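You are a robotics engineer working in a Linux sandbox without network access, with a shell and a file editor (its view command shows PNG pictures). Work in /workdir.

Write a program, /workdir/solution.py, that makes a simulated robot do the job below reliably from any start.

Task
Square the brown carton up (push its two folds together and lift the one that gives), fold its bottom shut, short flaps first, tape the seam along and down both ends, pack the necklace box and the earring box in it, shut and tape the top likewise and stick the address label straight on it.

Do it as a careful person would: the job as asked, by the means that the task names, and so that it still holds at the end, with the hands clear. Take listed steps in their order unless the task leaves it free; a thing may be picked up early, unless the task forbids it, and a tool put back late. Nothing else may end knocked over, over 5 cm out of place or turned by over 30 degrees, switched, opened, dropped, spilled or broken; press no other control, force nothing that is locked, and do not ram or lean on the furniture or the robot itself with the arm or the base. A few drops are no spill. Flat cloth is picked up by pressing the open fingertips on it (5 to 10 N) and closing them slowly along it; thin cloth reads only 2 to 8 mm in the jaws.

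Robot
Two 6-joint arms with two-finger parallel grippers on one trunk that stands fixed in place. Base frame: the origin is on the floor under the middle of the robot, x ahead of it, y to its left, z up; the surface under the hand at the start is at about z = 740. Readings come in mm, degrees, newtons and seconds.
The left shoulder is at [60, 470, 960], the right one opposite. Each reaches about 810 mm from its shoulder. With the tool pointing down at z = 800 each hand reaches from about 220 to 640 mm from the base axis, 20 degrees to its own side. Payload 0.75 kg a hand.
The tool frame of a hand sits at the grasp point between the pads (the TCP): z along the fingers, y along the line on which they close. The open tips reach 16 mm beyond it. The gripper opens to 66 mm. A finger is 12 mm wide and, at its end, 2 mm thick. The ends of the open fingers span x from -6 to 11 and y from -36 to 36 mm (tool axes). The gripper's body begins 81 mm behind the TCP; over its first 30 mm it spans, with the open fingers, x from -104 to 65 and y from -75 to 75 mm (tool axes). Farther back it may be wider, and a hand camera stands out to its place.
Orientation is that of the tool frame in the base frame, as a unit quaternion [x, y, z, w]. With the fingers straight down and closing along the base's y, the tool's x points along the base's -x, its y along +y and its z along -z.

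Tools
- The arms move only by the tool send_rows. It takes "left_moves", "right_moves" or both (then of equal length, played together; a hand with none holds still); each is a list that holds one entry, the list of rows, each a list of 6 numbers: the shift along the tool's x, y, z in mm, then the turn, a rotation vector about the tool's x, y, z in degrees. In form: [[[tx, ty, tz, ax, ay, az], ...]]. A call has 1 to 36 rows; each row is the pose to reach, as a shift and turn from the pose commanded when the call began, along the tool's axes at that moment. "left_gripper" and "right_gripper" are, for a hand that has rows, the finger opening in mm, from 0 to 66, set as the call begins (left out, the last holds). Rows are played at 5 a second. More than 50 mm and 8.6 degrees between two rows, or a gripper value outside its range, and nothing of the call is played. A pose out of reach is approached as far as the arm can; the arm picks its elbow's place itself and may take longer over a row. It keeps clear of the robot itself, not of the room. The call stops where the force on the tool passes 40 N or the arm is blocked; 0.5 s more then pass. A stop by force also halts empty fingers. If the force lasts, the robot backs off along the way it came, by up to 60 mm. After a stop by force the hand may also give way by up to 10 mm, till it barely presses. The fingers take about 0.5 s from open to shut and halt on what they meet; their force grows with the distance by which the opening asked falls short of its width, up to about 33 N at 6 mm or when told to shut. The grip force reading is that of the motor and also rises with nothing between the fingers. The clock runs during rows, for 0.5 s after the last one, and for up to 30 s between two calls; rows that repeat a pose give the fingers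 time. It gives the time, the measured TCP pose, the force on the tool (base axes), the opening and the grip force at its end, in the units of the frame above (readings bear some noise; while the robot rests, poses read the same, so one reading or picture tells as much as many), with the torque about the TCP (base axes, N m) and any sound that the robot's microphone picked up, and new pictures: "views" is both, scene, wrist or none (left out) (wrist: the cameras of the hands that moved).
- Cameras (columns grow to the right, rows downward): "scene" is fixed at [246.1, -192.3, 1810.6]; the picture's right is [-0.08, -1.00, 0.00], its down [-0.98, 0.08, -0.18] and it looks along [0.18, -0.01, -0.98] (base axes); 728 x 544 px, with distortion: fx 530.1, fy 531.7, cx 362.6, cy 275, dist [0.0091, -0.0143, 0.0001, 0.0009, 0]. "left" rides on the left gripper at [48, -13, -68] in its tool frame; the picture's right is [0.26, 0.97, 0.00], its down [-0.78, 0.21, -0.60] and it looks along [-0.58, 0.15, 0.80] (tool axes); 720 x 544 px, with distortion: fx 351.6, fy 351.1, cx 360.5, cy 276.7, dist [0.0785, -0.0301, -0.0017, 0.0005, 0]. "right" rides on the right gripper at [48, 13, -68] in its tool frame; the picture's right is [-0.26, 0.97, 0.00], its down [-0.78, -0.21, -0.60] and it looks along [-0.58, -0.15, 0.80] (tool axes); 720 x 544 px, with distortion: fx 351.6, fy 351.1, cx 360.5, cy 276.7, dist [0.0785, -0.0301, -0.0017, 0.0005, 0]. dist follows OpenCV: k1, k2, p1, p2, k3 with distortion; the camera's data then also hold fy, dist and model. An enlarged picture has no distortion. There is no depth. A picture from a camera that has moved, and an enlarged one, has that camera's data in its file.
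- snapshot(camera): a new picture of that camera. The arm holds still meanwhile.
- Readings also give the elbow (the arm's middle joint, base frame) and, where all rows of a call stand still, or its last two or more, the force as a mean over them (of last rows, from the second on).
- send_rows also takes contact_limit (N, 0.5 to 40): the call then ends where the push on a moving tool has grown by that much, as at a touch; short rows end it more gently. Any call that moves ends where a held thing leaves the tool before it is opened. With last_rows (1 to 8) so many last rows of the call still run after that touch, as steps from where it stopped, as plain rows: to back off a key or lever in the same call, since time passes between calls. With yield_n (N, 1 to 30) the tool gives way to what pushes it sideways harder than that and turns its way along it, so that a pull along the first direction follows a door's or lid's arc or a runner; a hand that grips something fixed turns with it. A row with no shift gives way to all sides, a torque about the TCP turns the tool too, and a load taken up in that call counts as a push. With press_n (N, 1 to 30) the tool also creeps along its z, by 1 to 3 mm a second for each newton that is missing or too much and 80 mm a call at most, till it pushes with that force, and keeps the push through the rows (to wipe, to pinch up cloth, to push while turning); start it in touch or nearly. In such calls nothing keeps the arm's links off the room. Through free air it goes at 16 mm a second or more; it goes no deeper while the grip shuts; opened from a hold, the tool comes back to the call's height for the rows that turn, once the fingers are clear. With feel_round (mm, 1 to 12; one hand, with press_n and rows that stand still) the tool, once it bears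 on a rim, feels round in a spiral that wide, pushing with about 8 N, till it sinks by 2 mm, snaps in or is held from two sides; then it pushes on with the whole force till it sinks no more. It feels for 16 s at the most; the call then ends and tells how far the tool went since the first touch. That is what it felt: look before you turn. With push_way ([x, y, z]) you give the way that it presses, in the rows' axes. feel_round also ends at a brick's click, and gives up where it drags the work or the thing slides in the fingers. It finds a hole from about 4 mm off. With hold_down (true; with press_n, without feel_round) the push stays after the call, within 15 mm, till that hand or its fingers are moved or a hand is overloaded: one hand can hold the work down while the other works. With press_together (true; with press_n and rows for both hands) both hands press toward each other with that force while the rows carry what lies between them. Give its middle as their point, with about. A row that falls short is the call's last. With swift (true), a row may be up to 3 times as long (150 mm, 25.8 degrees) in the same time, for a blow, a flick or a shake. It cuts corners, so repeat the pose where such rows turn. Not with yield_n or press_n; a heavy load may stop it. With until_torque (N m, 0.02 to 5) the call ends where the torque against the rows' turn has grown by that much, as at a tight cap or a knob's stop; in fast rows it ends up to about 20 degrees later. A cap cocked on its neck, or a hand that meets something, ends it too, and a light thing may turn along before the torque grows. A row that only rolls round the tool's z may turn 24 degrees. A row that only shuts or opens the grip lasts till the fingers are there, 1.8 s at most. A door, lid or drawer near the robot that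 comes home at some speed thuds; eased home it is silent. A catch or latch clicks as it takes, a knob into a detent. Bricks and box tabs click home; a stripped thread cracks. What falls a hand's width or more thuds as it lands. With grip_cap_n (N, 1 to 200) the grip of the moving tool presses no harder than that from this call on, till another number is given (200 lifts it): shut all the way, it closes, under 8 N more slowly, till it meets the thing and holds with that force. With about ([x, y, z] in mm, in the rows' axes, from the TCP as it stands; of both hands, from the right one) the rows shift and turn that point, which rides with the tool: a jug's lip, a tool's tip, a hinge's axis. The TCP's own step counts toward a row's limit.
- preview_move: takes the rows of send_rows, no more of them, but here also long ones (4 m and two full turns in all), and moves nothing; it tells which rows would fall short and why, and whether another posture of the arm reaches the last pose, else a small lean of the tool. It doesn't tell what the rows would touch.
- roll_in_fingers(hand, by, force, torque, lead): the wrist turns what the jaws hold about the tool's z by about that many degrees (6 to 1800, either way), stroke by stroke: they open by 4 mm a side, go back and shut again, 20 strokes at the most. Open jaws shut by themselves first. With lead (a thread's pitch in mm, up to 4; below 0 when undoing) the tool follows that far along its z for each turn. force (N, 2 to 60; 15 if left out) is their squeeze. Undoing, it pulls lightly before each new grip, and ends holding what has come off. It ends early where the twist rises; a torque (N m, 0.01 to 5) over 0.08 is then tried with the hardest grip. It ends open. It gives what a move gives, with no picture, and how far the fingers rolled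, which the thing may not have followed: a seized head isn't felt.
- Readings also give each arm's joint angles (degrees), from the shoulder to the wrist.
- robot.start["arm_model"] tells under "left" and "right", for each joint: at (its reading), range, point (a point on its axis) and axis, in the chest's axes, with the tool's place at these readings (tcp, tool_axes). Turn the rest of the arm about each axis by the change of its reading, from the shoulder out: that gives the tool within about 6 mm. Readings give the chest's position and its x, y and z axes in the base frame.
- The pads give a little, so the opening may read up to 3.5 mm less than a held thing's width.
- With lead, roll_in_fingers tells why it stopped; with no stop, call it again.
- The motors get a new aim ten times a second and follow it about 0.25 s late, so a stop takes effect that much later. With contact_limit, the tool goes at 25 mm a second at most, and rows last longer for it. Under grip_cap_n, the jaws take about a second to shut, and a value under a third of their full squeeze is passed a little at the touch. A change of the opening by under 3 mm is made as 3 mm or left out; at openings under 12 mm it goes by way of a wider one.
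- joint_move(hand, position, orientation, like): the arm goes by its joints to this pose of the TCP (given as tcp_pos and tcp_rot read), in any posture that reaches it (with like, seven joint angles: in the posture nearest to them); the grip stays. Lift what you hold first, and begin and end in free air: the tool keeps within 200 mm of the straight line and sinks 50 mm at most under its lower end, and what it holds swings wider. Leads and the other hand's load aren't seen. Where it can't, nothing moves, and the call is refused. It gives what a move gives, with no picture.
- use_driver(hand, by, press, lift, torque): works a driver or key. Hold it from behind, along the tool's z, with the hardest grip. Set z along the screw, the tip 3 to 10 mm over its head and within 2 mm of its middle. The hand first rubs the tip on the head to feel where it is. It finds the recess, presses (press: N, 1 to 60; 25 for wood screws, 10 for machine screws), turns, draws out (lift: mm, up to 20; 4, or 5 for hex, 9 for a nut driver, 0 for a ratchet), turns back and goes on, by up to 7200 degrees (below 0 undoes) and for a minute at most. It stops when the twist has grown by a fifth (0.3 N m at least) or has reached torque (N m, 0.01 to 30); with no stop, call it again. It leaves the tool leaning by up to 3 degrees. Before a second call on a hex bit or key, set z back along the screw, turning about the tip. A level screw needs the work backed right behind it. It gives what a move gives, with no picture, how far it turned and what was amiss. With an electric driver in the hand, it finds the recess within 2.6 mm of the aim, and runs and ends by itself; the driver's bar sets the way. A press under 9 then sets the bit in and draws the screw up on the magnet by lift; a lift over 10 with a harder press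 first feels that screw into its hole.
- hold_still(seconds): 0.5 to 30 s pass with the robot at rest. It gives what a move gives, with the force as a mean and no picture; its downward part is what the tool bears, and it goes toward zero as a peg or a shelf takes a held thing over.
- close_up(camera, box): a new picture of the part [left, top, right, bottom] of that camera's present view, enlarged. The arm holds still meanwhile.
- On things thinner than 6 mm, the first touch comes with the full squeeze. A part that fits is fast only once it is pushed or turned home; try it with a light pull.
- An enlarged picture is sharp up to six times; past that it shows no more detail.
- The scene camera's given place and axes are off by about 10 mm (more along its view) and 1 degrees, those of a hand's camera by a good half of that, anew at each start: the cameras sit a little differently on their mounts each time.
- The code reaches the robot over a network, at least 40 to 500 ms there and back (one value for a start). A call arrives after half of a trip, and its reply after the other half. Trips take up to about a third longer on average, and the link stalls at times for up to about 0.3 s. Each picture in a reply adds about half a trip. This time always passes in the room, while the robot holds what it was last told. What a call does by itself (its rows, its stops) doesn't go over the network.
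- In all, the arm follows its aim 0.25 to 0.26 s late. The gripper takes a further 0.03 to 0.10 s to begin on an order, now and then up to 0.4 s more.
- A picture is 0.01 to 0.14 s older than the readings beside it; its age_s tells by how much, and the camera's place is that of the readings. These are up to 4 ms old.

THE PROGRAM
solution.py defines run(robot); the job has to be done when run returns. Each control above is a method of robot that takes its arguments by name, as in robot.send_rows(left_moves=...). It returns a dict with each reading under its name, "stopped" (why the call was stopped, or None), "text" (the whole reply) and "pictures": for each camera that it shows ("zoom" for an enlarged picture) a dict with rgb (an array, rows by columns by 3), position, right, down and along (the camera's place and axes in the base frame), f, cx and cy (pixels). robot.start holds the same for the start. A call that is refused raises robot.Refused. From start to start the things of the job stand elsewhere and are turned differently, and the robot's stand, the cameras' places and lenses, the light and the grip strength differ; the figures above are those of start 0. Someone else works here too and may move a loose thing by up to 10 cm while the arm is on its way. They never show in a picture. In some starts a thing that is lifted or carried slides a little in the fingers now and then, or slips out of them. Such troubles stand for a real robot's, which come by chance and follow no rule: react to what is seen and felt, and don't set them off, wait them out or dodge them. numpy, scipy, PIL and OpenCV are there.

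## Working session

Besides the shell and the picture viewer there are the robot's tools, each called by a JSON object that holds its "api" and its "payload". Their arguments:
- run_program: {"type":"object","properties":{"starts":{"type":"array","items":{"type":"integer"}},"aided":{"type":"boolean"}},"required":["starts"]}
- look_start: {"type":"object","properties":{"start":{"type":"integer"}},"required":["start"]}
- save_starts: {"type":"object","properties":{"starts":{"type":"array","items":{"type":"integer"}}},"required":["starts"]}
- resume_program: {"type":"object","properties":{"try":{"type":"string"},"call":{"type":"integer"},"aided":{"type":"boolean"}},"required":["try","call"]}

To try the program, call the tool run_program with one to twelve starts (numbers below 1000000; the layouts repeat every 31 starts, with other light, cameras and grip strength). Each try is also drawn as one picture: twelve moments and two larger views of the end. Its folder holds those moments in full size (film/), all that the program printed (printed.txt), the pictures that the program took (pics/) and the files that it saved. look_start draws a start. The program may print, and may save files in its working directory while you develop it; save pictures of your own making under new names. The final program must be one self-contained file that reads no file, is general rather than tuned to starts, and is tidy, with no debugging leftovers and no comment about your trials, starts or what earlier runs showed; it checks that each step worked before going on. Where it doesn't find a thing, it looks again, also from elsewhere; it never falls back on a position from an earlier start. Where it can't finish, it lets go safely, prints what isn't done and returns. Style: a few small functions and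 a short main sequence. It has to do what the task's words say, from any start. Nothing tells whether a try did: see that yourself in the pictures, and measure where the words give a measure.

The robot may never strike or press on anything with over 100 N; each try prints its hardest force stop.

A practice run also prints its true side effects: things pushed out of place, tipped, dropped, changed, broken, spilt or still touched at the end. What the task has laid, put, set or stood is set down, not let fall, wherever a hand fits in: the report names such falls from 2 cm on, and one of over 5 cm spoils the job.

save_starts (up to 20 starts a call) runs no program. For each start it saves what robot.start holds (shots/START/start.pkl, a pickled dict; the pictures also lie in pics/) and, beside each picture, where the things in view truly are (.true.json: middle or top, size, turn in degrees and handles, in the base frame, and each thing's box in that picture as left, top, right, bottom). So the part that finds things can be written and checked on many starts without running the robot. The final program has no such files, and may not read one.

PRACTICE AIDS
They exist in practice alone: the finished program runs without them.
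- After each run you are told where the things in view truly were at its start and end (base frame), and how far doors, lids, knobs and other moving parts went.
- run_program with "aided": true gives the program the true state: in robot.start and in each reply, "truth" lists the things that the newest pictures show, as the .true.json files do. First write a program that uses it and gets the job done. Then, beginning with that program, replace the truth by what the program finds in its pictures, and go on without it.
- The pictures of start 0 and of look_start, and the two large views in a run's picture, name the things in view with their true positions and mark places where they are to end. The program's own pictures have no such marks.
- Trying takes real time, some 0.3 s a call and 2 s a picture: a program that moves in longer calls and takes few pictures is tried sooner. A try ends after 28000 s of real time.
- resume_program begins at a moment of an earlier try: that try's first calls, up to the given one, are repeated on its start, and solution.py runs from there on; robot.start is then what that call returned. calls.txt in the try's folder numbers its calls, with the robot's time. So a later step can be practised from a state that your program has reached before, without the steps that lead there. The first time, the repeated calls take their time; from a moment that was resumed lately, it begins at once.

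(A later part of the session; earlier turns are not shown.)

```bash
cd /workdir && cat src/s3_room.py src/s9_main.py
```

```text
# ---------------------------------------------------------------- keeping clear of things

class Box:
    def __init__(self, centre, R, size):
        self.centre, self.R, self.half = np.asarray(centre, float), R, np.asarray(size, float) / 2

    @property
    def yaw(self):
        return heading(self.R[:, 0])

    def at(self, x, y, z):
        return self.centre + self.R @ [x, y, z]

    def but(self, **changes):
        new = copy.copy(self)
        vars(new).update(changes)
        return new

    def moved(self, p, R):
        return self.but(centre=p + R @ self.centre, R=R @ self.R)

    def seen_from(self, p, R):
        return self.moved(-R.T @ p, R.T)

    def grown(self, by):
        return self.but(half=self.half + by)

    def spots(self, shares):
        return self.centre + (shares * self.half) @ self.R.T

    def skin(self, step=1e3):
        """Points on its surface; without a step, its corners."""
        grid = np.stack(np.meshgrid(*[np.linspace(-1, 1, int(2 * h / step) + 2) for h in self.half]), -1).reshape(-1, 3)
        return self.spots(grid[np.abs(grid).max(1) > .999])


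def span(low, high):
    return Box(np.add(low, high) / 2, np.eye(3), np.abs(np.subtract(high, low)))


def rod(a, b, width):
    return Box((a + b) / 2, frame(b - a, np.array([.1, .2, 1])), (width, width, norm(b - a)))


def gaps(points, boxes, radii=0):
    """How far balls round the points keep from each box."""
    local = points @ np.hstack([box.R for box in boxes]) - np.concatenate([box.centre @ box.R for box in boxes])
    beyond = (np.abs(local) - np.concatenate([box.half for box in boxes])).reshape(len(points), -1, 3)
    outside = np.maximum(beyond, 0)
    depth = np.minimum(np.maximum(np.maximum(beyond[..., 0], beyond[..., 1]), beyond[..., 2]), 0)
    return (np.sqrt(np.einsum('ijk,ijk->ij', outside, outside)) + depth - np.reshape(radii, (-1, 1))).min(0)


PLATFORM = span((-400, -650, 633), (175, 650, 835))
GRIPPER = [span((-22, -75, -103), (22, 75, -81)), span((-104, -22, -111), (-22, 22, -96)),
           span((-125, -22, -145), (-22, 22, -111)), span((22, -24, -92), (65, 24, -66)),
           span((-32, -32, -200), (32, 32, -103))]
GRIPPER_SKIN = np.vstack([box.skin(14) for box in GRIPPER])
FINGER = np.linspace(np.linspace([(-1, 0, 16), (-1, 2, 16)], [(9, 0, 16), (9, 2, 16)], 3),
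                     np.linspace([(-34, 4, -62), (-34, 33, -62)], [(31, 4, -62), (31, 33, -62)], 3), 8).reshape(-1, 3)
SWEEP = np.array([10, 9, 7, 3.5, 3.5, 2.5])


def arm_boxes(hand, q, opening):
    p, R, _, points = chain(hand, q)
    w = opening / 2
    fingers = [span((-34, -w - 33, -81), (31, w + 33, -25)), span((-17, -w - 17, -25), (20, w + 17, 16))]
    return [box.moved(p, R) for box in GRIPPER + fingers] + [rod(*points[2:4], 76), rod(*points[1:3], 80)]


def clearances(hand, q, opening, room, load=None, touching=False):
    """How far the arm and its load keep from each box. Touching, the fingertips may go somewhat into them."""
    p, R, _, points = chain(hand, q)
    finger = FINGER + Y * opening / 2
    slack = -18 * np.clip((finger[:, 2] + 50) / 66, 0, 1) * touching
    hard = GRIPPER_SKIN if load is None else np.vstack([GRIPPER_SKIN, load])
    links = np.vstack([np.linspace(points[3], points[2], 9), np.linspace(points[2], points[1], 7)[1:5]])
    balls = np.vstack([p + np.vstack([finger, finger * [1, -1, 1], hard]) @ R.T, links])
    return gaps(balls, room, np.r_[slack, slack, np.zeros(len(hard)), np.full(len(links), 42)])


def trace(hand, poses, q):
    """Joint angles through the poses, from q on, or None where the arm can't follow smoothly."""
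    way = []
    for last, pose in zip(poses[:1] + poses, poses):
        parts = 1 + int(angle_between(last[1], pose[1]) / 15)
        for k in range(1, parts + 1):
            new = inverse(hand, pose if k == parts else between(last, pose, k / parts), q)
            if joint_margin(new) < 2 or new[4] * np.sign(q[4]) < 12 or np.abs(new - q).max() > 60:
                return None
            q = new
        way.append(q)
    return way


class Plan:
    """Of the options (key: poses) for a hand, the one that leaves most room. Rooms: one for all poses, or one each."""

    def __init__(self, hand, options, opening, rooms, load=None, bar=-25, cost=lambda *key: 0):
        self.hand, self.opening, self.score, self.joints = hand, opening, bar, None
        for key, poses in options.items():
            for first in postures(hand, *poses[0][:2]):
                way = trace(hand, poses, first)
                score = self.rate(way, rooms if isinstance(rooms[0], list) else [rooms] * len(poses), load, cost(*key))
                if score > self.score:
                    self.score, self.key, self.poses, self.joints = score, key, poses, way
        if self.joints is None:
            raise NoWay(f'the {hand} hand has no room to work')

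    def rate(self, way, rooms, load, cost):
        if way is None:
            return -np.inf
        cost += max(lack(joint_margin(q), 20) * .6 + lack(abs(q[4]), 25) * .5 + lack(q[2], 40) * .5 for q in way)
        cost += .03 * np.abs(np.diff(way, axis=0)).sum() + .02 * abs(way[0][3])
        score = 30 - cost
        for q, room in list(zip(way, rooms))[::-1]:
            if score > self.score:
                score = min(score, clearances(self.hand, q, self.opening, room, load, True).min() - cost)
        return score

    def boxes(self):
        return [box for q in self.joints for box in arm_boxes(self.hand, q, self.opening)]


def route(hand, a, b, opening, room, load=None, margin=25):
    """Joint angles to pass on a free way from a to b; a narrow one if there is no other."""
    ends = [(q, clearances(hand, q, opening, room, load) - 3) for q in (a, b)]

    def free(u, v):
        for t in sorted(np.linspace(0, 1, int(np.abs(v - u) @ SWEEP / 30) + 2)[1:], key=lambda t: abs(t - .6)):
            q = u + (v - u) * t
            need = np.minimum(margin, np.minimum(*(gap + np.abs(q - end) @ SWEEP * .04 for end, gap in ends)))
            if (clearances(hand, q, opening, room, load) < need).any():
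                return False
        return True

    def raised(q, by):
        up = inverse(hand, shifted(forward(hand, q), by * Z), q)
        if joint_margin(up) > 2 and np.abs(up - q).max() < 60:
            return up
        return np.clip(q - [0, by / 8, 0, 0, 0, 0], LOWEST + 2, HIGHEST - 2)

    for via in [[]] + [[raised(q, by) for q in qs] for by in (60, 130, 220) for qs in ((a,), (b,), (a, b))]:
        if all(free(u, v) for u, v in zip([a] + via, via + [b])):
            return via + [b]
    way = random_route(a, b, free)
    if way is None and margin > 10:
        return route(hand, a, b, opening, room, load, 10)
    if way is None:
        raise NoWay(f'the {hand} arm has no free way')
    short = []
    while len(way) > 1:
        way = way[next(i for i in range(len(way) - 1, 0, -1) if i == 1 or free(way[0], way[i])):]
        short.append(way[0])
    return short


def random_route(a, b, free):
    """Grow trees of free steps from both ends till they meet."""
    rng, trees = np.random.default_rng(0), ([[a]], [[b]])

    def nearest(tree, q):
        return min(tree, key=lambda way: np.abs(way[-1] - q) @ SWEEP)

    for k in range(1500):
        aim = a + (b - a) * rng.random() + rng.normal([0, -15, 0, 0, 0, 0], [25, 25, 25, 40, 35, 40])
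        aim = np.clip(aim, LOWEST + 3, HIGHEST - 3)
        way = nearest(trees[k % 2], aim)
        step = aim - way[-1]
        q = way[-1] + step * min(1, rng.choice([60, 200, 500]) / (np.abs(step) @ SWEEP))
        if free(way[-1], q):
            trees[k % 2].append(way + [q])
            rest = nearest(trees[1 - k % 2], q)
            if free(q, rest[-1]):
                return (way + [q] + rest[::-1])[::1 - 2 * (k % 2)]
    return None


def bulk(arm):
    """An arm and what it holds, as boxes in the room."""
    return arm_boxes(arm.hand, arm.goal, arm.opening) + [box.moved(*arm.aim) for box in arm.cargo()]


def skin(boxes, step=20):
    return np.vstack([box.skin(step) for box in boxes])


def travel(bot, hand, q, room, opening=None):
    """Take an arm to q, clear of the room and of the other arm."""
    arm, room = bot.arms[hand], room + bulk(bot.arms[other(hand)])
    load, opening = (skin(arm.cargo()), None) if arm.held else (None, opening)
    for via in route(hand, arm.goal, q, arm.opening if opening is None else opening, room, load):
        bot.swing({hand: via}, None if opening is None else {hand: opening})
    if np.abs(arm.q - q).max() > 12:
        bot.jump(hand, q)


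def rise(bot, hands, height):
    """Lift hands straight up, or also toward their shoulders as far as their reach asks."""
    def above(arm):
        home = unit((shoulder(arm.hand) - arm.aim[0]) * [1, 1, 0])
        poses = [shifted(arm.aim, Z * height + home * back) for back in range(0, 96, 12)]
        return next((pose for pose in poses if joint_margin(inverse(arm.hand, pose, arm.goal)) > 4), arm.aim)

    bot.follow({hand: [above(bot.arms[hand])] for hand in hands}, speed=12)


# ---------------------------------------------------------------- the job

def until(job, done, action, *arguments, tries=3):
    """Repeat an action till its result is seen."""
    for _ in range(tries):
        if done():
            return
        action(job, *arguments)
    if not done():
        raise Trouble(f'{action.__name__.replace("_", " ")} did not work')


def get_ready(job):
    for hand in SIDE:
        job.bot.jump(hand)
    job.things.clear()
    job.leaflet = calibrate(job.bot, 50 * job.retries)
    job.fixed.append(job.leaflet)
    job.survey()


def make_room(job):
    choose_places(job)
    clear_the_way(job)


def bring_carton(job, place):
    until(job, lambda: not job.carton.lying, stand_up)
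    within = (15, 5) if job.retries else (30, 9)
    until(job, lambda: near(job.carton, place, *within), carry if job.carton.upper[3] < 30 else slide_shut, place)


def square_carton(job):
    if job.carton.shear < 20:
        until(job, lambda: near(job.carton, job.squaring_place, 18, 7), drag_flat)
    until(job, lambda: abs(job.carton.shear - 90) < 12, square_up)


def shut_and_tape(job, place):
    bring_carton(job, place)
    if min(job.carton.upper[1::2]) < 30:
        until(job, lambda: min(job.carton.upper[::2]) > 50, fold_short_flaps)
        for side in SHORT_FLAPS:
            crimp(job, side)
            until(job, lambda: job.carton.upper[side] > 80, crimp, side)
        bring_carton(job, place)
    bare = bare_ends(job)
    if 1 in bare:
        tape_far_half(job)
    if -1 in bare:
        tape_near_half(job)
    if bare:
        put_gun_down(job)
        job.measure(job.carton)
        if bare_ends(job):
            raise Trouble('a part of the seam has no tape')


def turn_carton(job):
    until(job, lambda: job.carton.lower[0], turn_over)


def pack_boxes(job):
    for item, side in zip(ITEMS, (1, -1)):
        if item.name not in job.packed:
            bring_carton(job, job.top_place)
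            until(job, lambda: max(job.carton.upper[1::2]) < -7, spread_long_flaps)
            pack_item(job, item.name, side)


def shut_top(job):
    job.gun_rest = job.gun_home
    shut_and_tape(job, job.top_place)


def put_gun_back(job):
    until(job, lambda: not job.things['tape gun'].upside_down, flip_gun)
    bring_gun(job, job.gun_rest.place)


def stick_label(job):
    if not job.label:
        if not job.bot.left.held:
            bring_carton(job, job.top_place)
            job.top_place = labelling_place(job)
            until(job, lambda: near(job.carton, job.top_place, 14, 7), slide_shut, job.top_place)
            peel_label(job)
        lay_label(job)
    press_label(job)


STEPS = [('find the things', get_ready), ('make room', make_room), ('square the carton up', square_carton),
         ('fold and tape the bottom', lambda job: shut_and_tape(job, job.bottom_place)),
         ('turn the carton over', turn_carton), ('pack the two boxes', pack_boxes),
         ('fold and tape the top', shut_top), ('put the tape gun back', put_gun_back), ('stick the label on', stick_label)]


def let_go(job):
    """End all pressing and take the hands away. What they carry stays in them."""
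    bot = job.bot
    for hand, arm in bot.arms.items():
        bot.jump(hand)
        if arm.held and arm.opening < 15 and not isinstance(arm.held, Label):
            job.things[arm.held.name], arm.held = arm.held.moved(*arm.pose).variants()[0], None
        arm.busy = False
        if not arm.held and 1 < arm.opening < 60:
            with suppress(Trouble):
                bot.grip(hand, min(66, arm.opening + 35))
    for hand, arm in bot.arms.items():
        if isinstance(arm.held, Gun):
            park_gun(job)
        elif np.abs(arm.goal - WATCH[hand]).max() > 5:
            with suppress(Trouble):
                bot.go(hand, shifted(arm.aim, -25 * arm.aim[1][:, 2] * (not arm.held)), speed=8)
            with suppress(Trouble):
                rise(bot, [hand], 120 if arm.held else 70)
    job.withdraw()


def put_down(job):
    """Lay down the tape gun or a box that a hand still carries."""
    if job.bot.right.held:
        put_gun_down(job)
    if isinstance(job.bot.left.held, Item):
        set_item_down(job)


def recover(job):
    """After a mishap, free the hands and find everything again."""
    let_go(job)
    if 'carton' not in job.things:
        return
    for name in ('carton', 'tape gun'):
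        if name in job.things:
            job.find(job.things[name])
    for item in [thing for thing in job.things.values() if isinstance(thing, Item)]:
        find_item(job, item)
    put_down(job)
    if job.gun_home:
        put_gun_back(job)


def attempt(job, step, most=6):
    for job.retries in range(most):
        try:
            if job.retries:
                recover(job)
            return step(job)
        except Trouble as trouble:
            if job.retries == most - 1:
                raise
            print(f'Trying again: {trouble}.')


def run(robot):
    job = Job(robot)
    for done, (_, step) in enumerate(STEPS):
        try:
            attempt(job, step)
        except Exception as trouble:
            for action in (let_go, put_down):
                with suppress(Trouble):
                    action(job)
            print(f'Stopped: {trouble}. Not done: {", ".join(what for what, _ in STEPS[done:])}.')
            return
    print('The carton is packed, taped and labelled.')
```

```bash
cd /workdir && cat src/s8_a_carton.py
```

```text
# ---------------------------------------------------------------- where to work

SWINGS = (-12, 0, 12, 24)


def clearance(things, room):
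    return gaps(skin([box for thing in things for box in thing.boxes()], 40), room).min()


def elbow_room(hand, pose, opening, room, touching=False):
    """How far a hand in the pose keeps from the room, less what it lacks in reach and in its joints' play."""
    return max((min(30, clearances(hand, q, opening, room, None, touching).min()) - lack(q[2], 30)
                - 3 * lack(min(joint_margin(q), q[4] - 10), 12) for q in postures(hand, *pose[:2])[:1]), default=-99)


def blend(thing, place, shares=(0, .33, .66, 1), lift=0):
    """The thing on its way to a place."""
    step = np.r_[place[:2] - thing.place[:2], wrap(place[2] - thing.yaw)]
    return [thing.placed(thing.place + step * share, lift) for share in shares]


def near(thing, place, within, turn):
    return norm(thing.place[:2] - place[:2]) < within and abs(wrap(thing.yaw - place[2])) < turn


def cheapest(cost, ideal, weights, *ranges):
    """The place (x, y, yaw) from the ranges with the least sum of its cost and its weighted distance from the ideal."""
    places = np.array(list(itertools.product(*ranges)), float)
    distances, best = np.abs(places - ideal) @ weights, (np.inf, None)
    for k in np.argsort(distances):
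        if distances[k] < best[0]:
            best = min(best, (distances[k] + cost(places[k]), k))
    return places[best[1]]


def choose_places(job):
    """Places for squaring the carton, for folding and taping it, for turning it over and for raising the tape gun."""
    flat, gun = job.carton, job.things['tape gun']
    job.gun_rest = gun.placed((job.front + 250, job.left_edge - 925, 0))
    stays = job.things['label feeder'].boxes() + job.gun_rest.boxes() + [job.leaflet]
    erect = flat.but(shear=90, R=np.eye(3)).resting()
    turns = somersault(erect.folded(range(4), 90), erect.place)

    def squaring(place):
        carton = flat.placed(place)
        left = min(3 * lack(min(elbow_room('left', anchor(carton, swing, 18, 0, up), 0, stays + [PLATFORM]) for up in (0, 50)), 12)
                   + 2 * overstretch('left', anchor(carton, swing, 0, 0), 52) for swing in SWINGS[:3])
        return (left + 3 * lack(elbow_room('right', notch(carton, 2, 12), 66, stays), 12) + 4 * lack(clearance([carton, sheared(carton, 135)], stays), 20)
                + 2 * lack(anchor(carton, 0, 0, 0)[0][0], job.front + 30) + 2 * lack(place[0], job.front + 100)
                + 2 * lack(720, norm(carton.at(-150, 0, 100)[:2] - shoulder('left')[:2])))

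    def working(place):
        return 3 * lack(clearance([erect.placed(place)], stays), 40) + 3 * lack(place[0], job.front + 70)

    def packing(place):
        return working(place) + 4 * lack(622, norm(place[:2] - shoulder('left')[:2]))

    def turning(place):
        steps = [step.placed(place) for step in turns[::2]]
        hands = [elbow_room(hand, spindle(step, hand, 1, 0, 20), 66 * (hand == 'right'), stays) for hand in SIDE for step in steps[::5]]
        return 3 * lack(clearance(steps, stays), 25) + 3 * lack(min(hands), 10) + 3 * lack(place[0], job.front + 55)

    def raising(place):
        return 4 * lack(clearance([gun.placed(place)], [job.leaflet]), 25) + lack(place[0], job.front + 150)

    job.squaring_place = cheapest(squaring, (465, -200, -90), (.4, .1, .6), range(405, 501, 15), range(-360, -60, 10), range(-100, -59, 10))
    if near(flat, np.array([462, -220, -88]), 150, 13) and 425 < flat.place[0] < 500 and squaring(flat.place) < 10:
        job.squaring_place = flat.place
    job.bottom_place = cheapest(working, (395, -85, -50), (1, .7, 4), range(355, 446, 10), range(-145, -20, 10), (-58, -50))
    job.top_place = cheapest(packing, (395, -40, -50), (1, .7, 4), range(345, 446, 10), range(-100, 0, 10), (-58, -50))
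    job.turning_place = cheapest(turning, (410, -90, -86), (1, .3, 3), range(365, 456, 15), range(-210, -20, 15), (-86, -78))
    job.raising_place = cheapest(raising, (470, -460, 32), (1, 1, 1), range(410, 531, 15), range(-520, -440, 20), [32])
    square, turned = flat.placed(job.squaring_place), [step.placed(job.turning_place) for step in turns]
    hands = [('left', anchor(square, 6, 10, 0), 0), ('right', notch(square, 2, 12), 66),
             ('left', spindle(turned[-1], 'left', 1, 0, 20), 0), ('right', spindle(turned[-1], 'right', 1, 0, 20), 66)]
    cartons = blend(flat, job.squaring_place)[1:] + [sheared(square, 135)] + turned
    boxes = [box for hand, pose, opening in hands for q in postures(hand, *pose[:2])[:1] for box in arm_boxes(hand, q, opening)]
    job.keep_out = ([box.grown(15) for box in boxes + [box for carton in cartons for box in carton.boxes()]]
                    + [erect.placed(place).grown(45) for place in (job.bottom_place, job.top_place, job.turning_place)])


# ---------------------------------------------------------------- the two small boxes

def item_grip(item, height=0, lean=16):
    return item.at(-4, 0, item.half[2] - 1 + height), item.R @ aimed(0, 90 - lean)


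def pick_item(job, name, leans=(16,)):
    """Take a box by its long sides. Close to the label the hand tilts away, and the box follows as the fingers shut."""
    bot = job.bot

    def gripped(item, turn, tilt):
        return item.but(centre=item.centre + Z * abs(tilt) / 5, R=item.R @ rz(turn) @ rx(tilt))

    def best(item, *tilts):
        options = {(turn, tilt, lean): [item_grip(gripped(item, turn, tilt), height, lean) for height in (70, 28, 0)]
                   for turn in (0, 180) for tilt in tilts for lean in leans}
        return Plan('left', options, 66, job.room(name), cost=lambda _, tilt, lean: (lean + abs(tilt)) / 2)

    def planner(item):
        with suppress(NoWay):
            upright = best(item, 0)
            if clearances('left', upright.joints[-1], 66, job.things['label feeder'].boxes()).min() > 2:
                return [upright]
        return [best(item, 0, 15, -15)]

    item, plan = engage(job, name, planner)
    bot.go('left', plan.poses[1])
    bot.settle('left')
    moved = job.measure(item).seen_from(item.centre, item.R)
    if (np.abs(moved.place) > (18, 9, 6)).any():
        raise Lost(f'the {name} has moved')
    bot.go('left', plan.poses[2], speed=8)
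    bot.grip('left', 0, 12)
    if abs(bot.left.opening + 1 - 2 * item.half[1]) > 5:
        raise Trouble(f'the {name} is not between the fingers')
    del job.things[name]
    bot.left.held = gripped(item, *plan.key[:2]).seen_from(*bot.left.pose)
    rise(bot, ['left'], 70)
    if bot.left.opening < 15:
        raise Dropped(f'the {name} has slid out of the fingers')


def holding(held, thing, height=0):
    """Tool pose that brings what is held to where the thing is, or above it."""
    R = thing.R @ held.R.T
    return thing.centre + Z * height - R @ held.centre, R


def set_item_down(job):
    """Stand the box that the left hand holds on a free part of the table."""
    bot, held = job.bot, job.bot.left.held
    item = held.but(centre=Z * (TABLE + held.half[2]), R=np.eye(3))
    room = job.room()
    things = [box for thing in job.things.values() for box in thing.boxes()]

    def cost(place):
        there = item.placed(place)
        corners = there.skin()
        tight = (lack(clearance([there], job.keep_out), 5) + lack(clearance([there, item.placed(place, 60)], things), 25)
                 + lack(corners[:, 0].min(), job.front - 8) + lack(job.left_edge + 15, corners[:, 1].max()))
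        return 4 * tight + 2 * lack(min(elbow_room('left', pose, 66, room, True) for pose in (item_grip(there), holding(held, there))), 8)

    item = item.placed(cheapest(cost, (job.front + 110, job.left_edge - 50, -45), (.05, .05, .02),
                                range(job.front + 20, 660, 20), range(0, job.left_edge, 15), (45, 0, -45, -90, -135)))
    plan = Plan('left', {(): [holding(held, item, height) for height in (70, 20, 0)]}, 50, room)
    travel(bot, 'left', plan.joints[0], room)
    bot.go('left', plan.poses[1])
    bot.settle('left')
    bot.go('left', plan.poses[2], speed=5)
    bot.grip('left', 66)
    bot.left.held = None
    if not near(leave(job, ['left'], item), item.place, 25, 20):
        raise Lost(f'the {item.name} does not stand where it was set')


def clear_the_way(job):
    """Move the tape gun and the small boxes aside if they lie where the carton or the hands will need room."""
    if clearance([job.things['tape gun']], job.keep_out) < 0:
        bring_gun(job, job.gun_rest.place)
    job.gun_rest = job.things['tape gun']
    for name in sorted((item.name for item in ITEMS), key=lambda name: -job.things[name].centre[1]):
        if clearance([job.things[name]], job.keep_out) < -4:
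            pick_item(job, name, (16, 32, 45))
            set_item_down(job)


def pack_item(job, name, side):
    """Lay a box in the carton beside the seam. It goes in tilted, so that the gripper clears the flaps."""
    bot = job.bot
    pick_item(job, name)
    held = bot.left.held

    def inside(carton):
        height = 2 * CARD + 1 + held.half[1] * sin(16) + held.half[2] * cos(16)
        return held.but(centre=carton.at(0, side * 29, height - TOP), R=carton.R @ rx(side * 16))

    def planner(carton):
        p, R = holding(held, inside(carton))
        poses = [(p + Z * 185, R @ ry(-14))] + [(p + Z * height, R) for height in (120, 40, 0)]
        return [Plan('left', {(): poses}, 50, job.room())]

    carton, plan = engage(job, 'carton', planner)
    bot.go('left', plan.poses[1])
    bot.settle('left')
    bot.go('left', *plan.poses[2:], speed=8)
    bot.grip('left', 60)
    bot.left.held = None
    p, R = plan.poses[-1]
    bot.go('left', (p - R[:, 2] * 15, R), plan.poses[2], plan.poses[0], speed=10)
    job.withdraw()
    find_item(job, held.placed(job.measure(carton).place))
    if name not in job.packed:
        raise Lost(f'the {name} is not in the carton')


def shows_on_floor(job, colour):
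    """Whether a fair patch of the colour is seen inside the carton."""
    carton = job.carton
    floor = carton.centre + area(-90, 90, -60, 60, 2 * CARD + 30 - TOP, 4) @ carton.R.T
    for view in (evidence.view for evidence in job.look_at(carton)):
        points = floor[in_sight(view.eye[0], floor, carton.boxes())]
        if len(points) and (view.sample(points[None], colour_maps(view.rgb)[colour]) > .8).sum() * 16 > 700:
            return True
    return False


def find_item(job, item):
    """See whether a box lies in the carton, or else where."""
    open_top = job.carton.lower[0]
    if not (open_top and shows_on_floor(job, item.colour)):
        inside = job.find(item).seen_from(job.carton.centre, job.carton.R).centre
        if not open_top or (np.abs(inside) > job.carton.half).any():
            return
    job.packed.add(item.name)
    job.things.pop(item.name, None)


# ---------------------------------------------------------------- squaring the carton and standing it up

def drag_flat(job, share=1):
    """Slide the flat carton to its place under two pressing fingertips, or as far as they reach."""
    bot, force = job.bot, 7

    def press(carton, hand, x, z, dip, roll, height=0, force=0):
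        point = np.r_[carton.at(x, 0, z)[:2], TABLE + 10 + height]
        return tip_at(point, aimed(heading(job.carton.at(x, 0, z) - shoulder(hand)), dip, roll), Z * force)

    def way(carton):
        return blend(carton, job.squaring_place, np.linspace(0, share, 4))

    def planner(carton):
        return [Plan(hand, {key: [press(carton, hand, *key, 40)] + [press(step, hand, *key) for step in way(carton)]
                            for key in itertools.product(xs, (-30, 30, -100, 100), (90, 75, 60, 50, 42), (0, 90, -90))},
                     0, job.room('carton'), cost=lambda x, z, dip, roll: (90 - dip) * (.3 if roll else .5) + abs(z) / 10)
                for hand, xs in (('left', (-150, -90, -50)), ('right', (150, 110)))]

    try:
        carton, *plans = engage(job, 'carton', planner)
    except NoWay:
        if share < .4:
            raise
        return drag_flat(job, share * .55)
    steps = way(carton)
    for part, *bearing in ((steps[:1], 2, 0), (steps[:1], 0, force), (steps[1:], 0, force), (steps[-1:], 0, 0)):
        bot.follow({plan.hand: [press(step, plan.hand, *plan.key, *bearing) for step in part] for plan in plans},
                   speed=7, turn=3)
    return leave(job, SIDE, steps[-1], height=50)


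def fold_frame(carton):
    """Middle of the lowest wall of a lying carton, on the table, and the way along it."""
    along = carton.R[:, 0]
    return np.r_[carton.centre[:2], TABLE] - along * WIDE / 2 * cos(carton.shear) + carton.R[:, 2] * 30, along


def sheared(carton, shear):
    """A lying carton at another shear, with its lowest wall where it was."""
    return carton.moved(carton.R[:, 0] * WIDE / 2 * (cos(shear) - cos(carton.shear)), np.eye(3)).but(shear=shear).resting()


def anchor(carton, swing, gap, force, height=0):
    """Left fingertips against the lower left fold. While they push, they also bear on the table."""
    origin, along = fold_frame(carton)
    way = rz(swing) @ along
    return tip_at(origin - along * (LONG / 2 + 1 + gap) + Z * (height + 1), frame(way - Z, way), Z * 4 * (force > 0) - along * force)


def notch(carton, angle, gap=0, push=0, down=0):
    """Right hand, open, with the tip of its outer finger in the right fold, which has come round by the angle."""
    origin, along = fold_frame(carton)
    outward = along * cos(angle) + Z * sin(angle)
    point = origin + along * (LONG / 2 + gap) + Z * CARD + outward * WIDE
    return tip_at(point, frame(-along * sin(27) - Z * cos(27), -along), along * push + outward * down, -33)


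def lift_fold(bot, left, right, angles, speed, most=16):
    pushes = np.interp(angles, (15, 40, 90), (most, 7, 3))
    bot.follow({'left': [left(0, max(push, 7)) for push in pushes],
                'right': [right(angle, 0, push) for angle, push in zip(angles, pushes)]}, speed=speed)


def opens(bot, left, right, first, push):
    """Push the folds together and lift the right one a little. If they don't come nearer as they should, go back."""
    bot.follow({'left': [left(14, 0, 8), left(9, .1)], 'right': [right(first, gap) for gap in (22, 6)]}, speed=6)
    bot.settle('right', .7)
    bot.follow({'left': [left(0, 4)], 'right': [right(first, 0, 1)]}, speed=3)
    bot.left.stand()
    if first > 2:
        return True
    lift_fold(bot, left, right, (2, 5, 10, 15), 4, push)
    lift_fold(bot, left, right, (22, 31), 8, push)
    if abs(norm(bot.left.pose[0] - bot.right.pose[0]) - norm(bot.left.aim[0] - bot.right.aim[0])) < 7:
        return True
    lift_fold(bot, left, right, (22, 15, 7), 8, push)
    bot.follow({'left': [left(20, 0, 8)], 'right': [right(7, 25)]}, speed=6)
    return False


def square_up(job):
    """Push the folds together and lift the right one round, well past square, since the card springs back."""
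    bot = job.bot

    def planner(carton):
        first, room = max(2, carton.shear - 5), job.room('carton')
        lefts = {(swing,): [anchor(carton, swing, 20, 0, 50), anchor(carton, swing, 9, 0)] for swing in SWINGS}
        rights = [shifted(notch(carton, first, 15), Z * 50)] + [notch(carton, angle, 15) for angle in (first, 45, 90, 140)]
        return [Plan('left', lefts, 0, room, cost=lambda swing: abs(swing) / 4 + strain(anchor(carton, swing, 0, 0))),
                Plan('right', {(): rights}, 66, room)]

    def strain(pose):
        return overstretch('left', pose, 52) + 5 * lack(max(map(joint_margin, postures('left', *pose[:2])), default=0), 2.5)

    def left(*how):
        return shifted(anchor(carton, *plan.key, *how), Z * bot.left.felt)

    def right(*how, height=0):
        return shifted(notch(carton, *how), Z * (bot.right.felt + height))

    carton, plan, _ = engage(job, 'carton', planner)
    first = max(2, carton.shear - 5)
    if first == 2:
        bot.feel_table('left', anchor(carton, *plan.key, 14, 0))
        bot.feel_table('right', shifted(notch(carton, 2, 15), Z * -7.8))
    if not any(opens(bot, left, partial(right, height=height), first, push) for height, push in ((0, 16), (-1.5, 18), (1.5, 20), (-3, 20))):
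        raise Trouble('the carton does not open')
    lift_fold(bot, left, right, [angle for angle in range(40, 90, 10) if angle > first] + [90], 10)
    bot.go('right', right(93, 0, 0, 12))
    bot.wait(6)
    bot.go('left', left(15, 0, 10), left(25, 0, 60), left(80, 0, 130))
    bot.go('right', *(right(angle, 0, 0, 8) for angle in range(100, 141, 10)), speed=8)
    bot.wait(5)
    bot.go('right', *(right(angle, 0, 0, (angle - 90) / 10) for angle in (130, 120, 110)), speed=8)
    bot.go('right', right(110, height=30), speed=8)
    leave(job, ['right'], *(sheared(carton, shear) for shear in (92, 66, 40, 2)), height=40)


def flap_grip(carton, side, depth, along, slant, flip):
    """Jaws on the free edge of a long flap."""
    hinge, axes = carton.flap(side, carton.upper[side])
    return carton.at(*hinge + axes @ [0, along, FLAP - depth]), carton.R @ axes @ rx(slant) @ frame(-Z, X * flip)


def move_by_flap(job, side, ways, slants):
    """Take the carton by a long flap with the right hand and move it along the best of the ways."""
    bot = job.bot

    def planner(carton):
        room, options = job.room('carton'), {}
        for way in ways(carton):
            tight = 2 * lack(clearance(way[1:-1], room[len(SURROUNDINGS):]), 20)
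            for key in itertools.product((0, -20), slants, (1, -1)):
                options[(tight, way[-1], *key)] = ([flap_grip(way[0], side, -25, *key)] + [flap_grip(step, side, 11, *key) for step in way]
                                                   + [flap_grip(way[-1], side, -30, *key)])
        return [Plan('right', options, 44, room, cost=lambda tight, *_: tight)]

    carton, plan = engage(job, 'carton', planner)
    bot.go('right', plan.poses[1], speed=8)
    bot.settle('right')
    bot.grip('right', 0)
    if not 1 < bot.right.opening < 6:
        raise Trouble('the flap is not between the fingers')
    bot.go('right', *plan.poses[2:-2], speed=12)
    bot.go('right', plan.poses[-2], speed=6)
    bot.grip('right', 30)
    bot.go('right', plan.poses[-1], speed=10)
    leave(job, ['right'], plan.key[1], height=30)


def stand_up(job):
    """Tip the lying carton onto its top flaps."""
    def ways(carton):
        for x, y in itertools.product({max(x, job.front + 70) for x in (385, 415)}, (-110, -160, -220, -280)):
            yield [step.but(R=step.R @ rx(-angle)).placed(step.place, lift).folded([1], bend) for angle, lift, bend in
                   ((0, 0, -8), (10, 55, -4), (25, 100, 0), (45, 120, 0), (65, 120, 0), (90, 100, 0), (90, 47, 0))
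                   for step in blend(carton, np.array([x, y, max(carton.yaw, -88)]), [angle / 90])]

    move_by_flap(job, 1, ways, (-20, -10, 0, 10, 20))


def carry(job, place):
    move_by_flap(job, 3, lambda carton: [[carton] + blend(carton, place, lift=22) + [carton.placed(place)]], (-10, 0, 10, 20))


# ---------------------------------------------------------------- moving the carton between two hands

def clasp(job, way, grasp, keys, openings):
    """Press on both short walls and move the carton through the poses of a way."""
    bot = job.bot

    def planner(carton):
        steps = way(carton)
        stages = [(steps[0], 20)] + [(step, 0) for step in steps] + [(steps[-1], 20)]
        rooms = [job.room('carton') + step.boxes() for step, _ in stages]
        return [Plan(hand, {key: [grasp(step, hand, *key, gap) for step, gap in stages] for key in keys[hand]},
                     openings[hand], rooms) for hand in SIDE]

    def move(part, gap, force=0, speed=6):
        bot.follow({plan.hand: [grasp(step, plan.hand, *plan.key, gap, force) for step in part] for plan in plans},
                   speed=speed, turn=4)

    carton, *plans = engage(job, 'carton', planner)
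    steps, inward = way(carton), 0
    move(steps[:1], 3)
    for _ in range(4):
        move(steps[:1], -inward, 13)
        slack = np.mean([SIDE[hand] * (arm.pose[0] - arm.aim[0]) @ carton.R[:, 0] for hand, arm in bot.arms.items()])
        if slack < 1:
            break
        inward += slack
    else:
        raise Trouble('the carton is not between the hands')
    move(steps[1:-1], -inward, 13, 9)
    move(steps[-1:], -inward, 13)
    move(steps[-1:], 0)
    move(steps[-1:], 20, speed=8)
    return steps[-1]


def on_end(carton, hand, R, z, gap, force):
    outward = -SIDE[hand] * carton.R[:, 0]
    return tip_at(carton.at(0, 0, z) + outward * (END + gap), R, outward * force)


def slide_shut(job, place):
    """Carry the carton level when its flaps give no hold."""
    def grasp(carton, hand, slant, roll, gap, force=0):
        return on_end(carton, hand, aimed(carton.yaw + 180 * (hand == 'right') + slant[0], slant[1], roll), -5, gap + 3, force)

    def way(carton):
        return [carton] + blend(carton, place, lift=20) + [carton.placed(place)]

    def move(slants):
        return clasp(job, way, grasp, {hand: list(itertools.product(slants[hand], (0, 180))) for hand in SIDE}, {'left': 0, 'right': 0})

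    slants = {'left': [(-40, 35), (-14, 60), (-25, 13), (0, 10)], 'right': [(-20, 35), (0, 60), (-20, 13), (0, 10)]}
    try:
        end = move(slants)
    except NoWay:
        end = move({hand: slants[hand] + [(-45, 13), (-45, 30), (-55, 20), (-35, 50), (-20, 60)] for hand in SIDE})
    leave(job, SIDE, end)


def somersault(carton, place):
    """The carton, standing or lying on its side, on its way till it stands upside down at a place."""
    first, way = 90 * carton.lying, -1 if carton.R[2, 1] > .7 else 1
    stages = ((20, 18), (45, 20), (70, 40), (90, 60), (110, 50), (135, 35), (160, 30), (180, 25), (180, 0))
    return [step.but(R=step.R @ rx(way * (first - angle))).resting().moved(Z * lift, np.eye(3))
            for angle, lift in ((first, 0), (first, 15)) + stages[3 * carton.lying:]
            for step in blend(carton, place, [ramp(angle, 90, 160)])]


def spindle(carton, hand, flip, roll, gap, force=0):
    """The left fingertips as a fixed point to turn about; the open right hand as a chuck that turns the carton."""
    if hand == 'left':
        return on_end(carton, hand, aimed(carton.yaw, 13, roll), -13, gap + 3, force)
    tilt = np.interp(carton.R[2, 2], (-1, -.9, .7, 1), (-10, -4, 3, 15))
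    return on_end(carton, hand, carton.R @ ry(-tilt) @ frame(-X, Y * flip), -13, gap + 5 * abs(sin(tilt)), force)


def turn_over(job):
    if not job.carton.lying:
        bring_carton(job, job.turning_place)
    keys = {'left': [(1, 0), (1, 180)], 'right': [(1, 0), (-1, 0)]}
    end = clasp(job, partial(somersault, place=job.turning_place), spindle, keys, {'left': 0, 'right': 66})
    leave(job, SIDE, *end.but(R=rz(end.yaw)).variants()[:3])


# ---------------------------------------------------------------- folding the flaps

def push_plan(job, carton, hand, side, stages, bearings, dips, room=()):
    """Closed fingertips through stages (the flap's angle; out, along and up on it), clear of the other hand's half."""
    outward = carton.R @ carton.wall(side)[1][:, 0]
    room = job.room('carton') + [Box(carton.centre - outward * 100 + Z * 200, frame(outward, Z), (260, 400, 200)), *room]
    first, last = stages[0][0], stages[-1][0]
    options = {(bearing, dip, roll): [tip_at(carton.on_flap(side, *stage), aimed(
        heading(-outward) + bearing, dip[0] + (dip[1] - dip[0]) * (stage[0] - first) / (last - first), roll)) for stage in stages]
        for bearing in bearings for dip in dips for roll in (0, 90, 180, -90)}
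    return Plan(hand, options, 0, [room + carton.folded([side], stage[0]).boxes() for stage in stages])


def fold_plan(job, carton, hand, side, last, along=0, room=()):
    angles = np.linspace(min(carton.upper[side], 45), last, 8)
    stages = [(angles[0], 27, along, 55)] + [(angle, CARD / 2, along, 55) for angle in angles]
    dips = ((45, 60), (55, 70), (60, 80)) if last > 100 else ((35, 45), (45, 55), (55, 65))
    return push_plan(job, carton, hand, side, stages, (-40, -20, 0, 20, 40, 55, 70), dips, room)


def fold_short_flaps(job):
    carton, *plans = engage(job, 'carton', lambda carton: [fold_plan(job, carton, 'left', 2, 122), fold_plan(job, carton, 'right', 0, 122)])
    push_flaps(job, plans)
    leave(job, SIDE, carton.folded(SHORT_FLAPS, 62), height=80)


def crimp(job, side):
    """Squeeze a short flap down toward its wall till the crease has set."""
    bot = job.bot

    def planner(carton):
        Q = carton.R @ rz(90 * side)
        options = {(y, lean, flip): [tip_at(carton.centre + Q @ [x, y, z], Q @ frame(-Z, X * flip) @ ry(-lean))
                                     for x, z in ((98, 109), (94, 16), (102, 16))]
                   for y in (-20, 0, 20) for lean in (0, 10, 20, -10, -20) for flip in (1, -1)}
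        return [Plan('right', options, 66, job.room('carton') + carton.folded([side], None).boxes())]

    carton, plan = engage(job, 'carton', planner)
    bot.go('right', *plan.poses[1:], speed=10)
    with suppress(Dropped):
        bot.grip('right', 14)
    bot.wait(12)
    bot.grip('right', 66)
    leave(job, ['right'], carton.folded([side], 88), height=95)


def spread_long_flaps(job):
    """Bend the long flaps outward, to make room for the gripper."""
    def planner(carton):
        return [push_plan(job, carton, hand, side, [(first, -24, 0, 105), (first, -24, 0, 58)] + [
            (angle, -10, 0, 58) for angle in np.linspace(first, -48, 4)[1:]], range(-90, 91, 30), ((55, 55), (65, 65), (75, 75)))
            for hand, side in zip(SIDE, LONG_FLAPS) for first in [carton.upper[side]]]

    carton, *plans = engage(job, 'carton', planner)
    push_flaps(job, plans)
    job.bot.follow({plan.hand: [shifted(plan.poses[-1], Z * 50 - carton.R[:, 1] * SIDE[plan.hand] * 12)] for plan in plans}, speed=10)
    leave(job, SIDE, carton.folded(LONG_FLAPS, -15), height=30)


def bear_down(job, hand, force):
    """Have a hand press on the carton where it is."""
    p, R = job.bot.arms[hand].aim
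    job.bot.go(hand, (p, R, wrench(Z * force, R @ [4, 0, 16])), speed=4)


def seam_plan(job, carton):
    """The open left hand comes in over the flap that has sprung up and lands astride the seam, clear of the gun's way."""
    carton = carton.folded(range(4), 90)
    room = job.room('carton') + carton.boxes() + gun_room(carton, (15, 66, 25), (15, 110, 25))
    return Plan('left', {(bearing, dip, roll): [tip_at(carton.at(-70, y, TOP + z), aimed(carton.yaw + bearing, dip, roll))
                                                for y, z in ((16, 77), (16, 47), (8, 22), (0, 0))]
                         for bearing in (0, -15, -30) for dip in (38, 45, 52, 60) for roll in (0, 180)}, 66, room)


def shut_long_flaps(job):
    """Fold both long flaps and leave the right hand on its own. One that is creased already goes first and steadies the carton."""
    def planner(carton):
        return [fold_plan(job, carton, 'left', 1, 92), fold_plan(job, carton, 'right', 3, 92, 12, seam_plan(job, carton).boxes())]

    carton, *plans = engage(job, 'carton', planner)
    if abs(carton.upper[1] - carton.upper[3]) > 15 and min(carton.upper[1::2]) < 20:
        creased = plans.pop(int(carton.upper[3] > carton.upper[1]))
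        push_flaps(job, [creased])
        bear_down(job, creased.hand, 12)
    push_flaps(job, plans)
    job.bot.right.busy = True
    rise(job.bot, ['left'], 80)
    job.things['carton'] = carton.folded([0, 2, 3], 90).folded([1], 45)


def hold_flaps(job):
    """Leave the left hand holding both long flaps shut."""
    bot = job.bot
    carton, plan = engage(job, 'carton', lambda carton: [seam_plan(job, carton)])
    bot.go('left', *plan.poses[1:], speed=8)
    bear_down(job, 'left', 13)
    hands, bot.left.busy, bot.right.busy = ['right'] * bot.right.busy, True, False
    if not leave(job, hands, carton.folded(range(4), 90), height=80).shut:
        raise Trouble('the long flaps do not stay shut under the hand')
```

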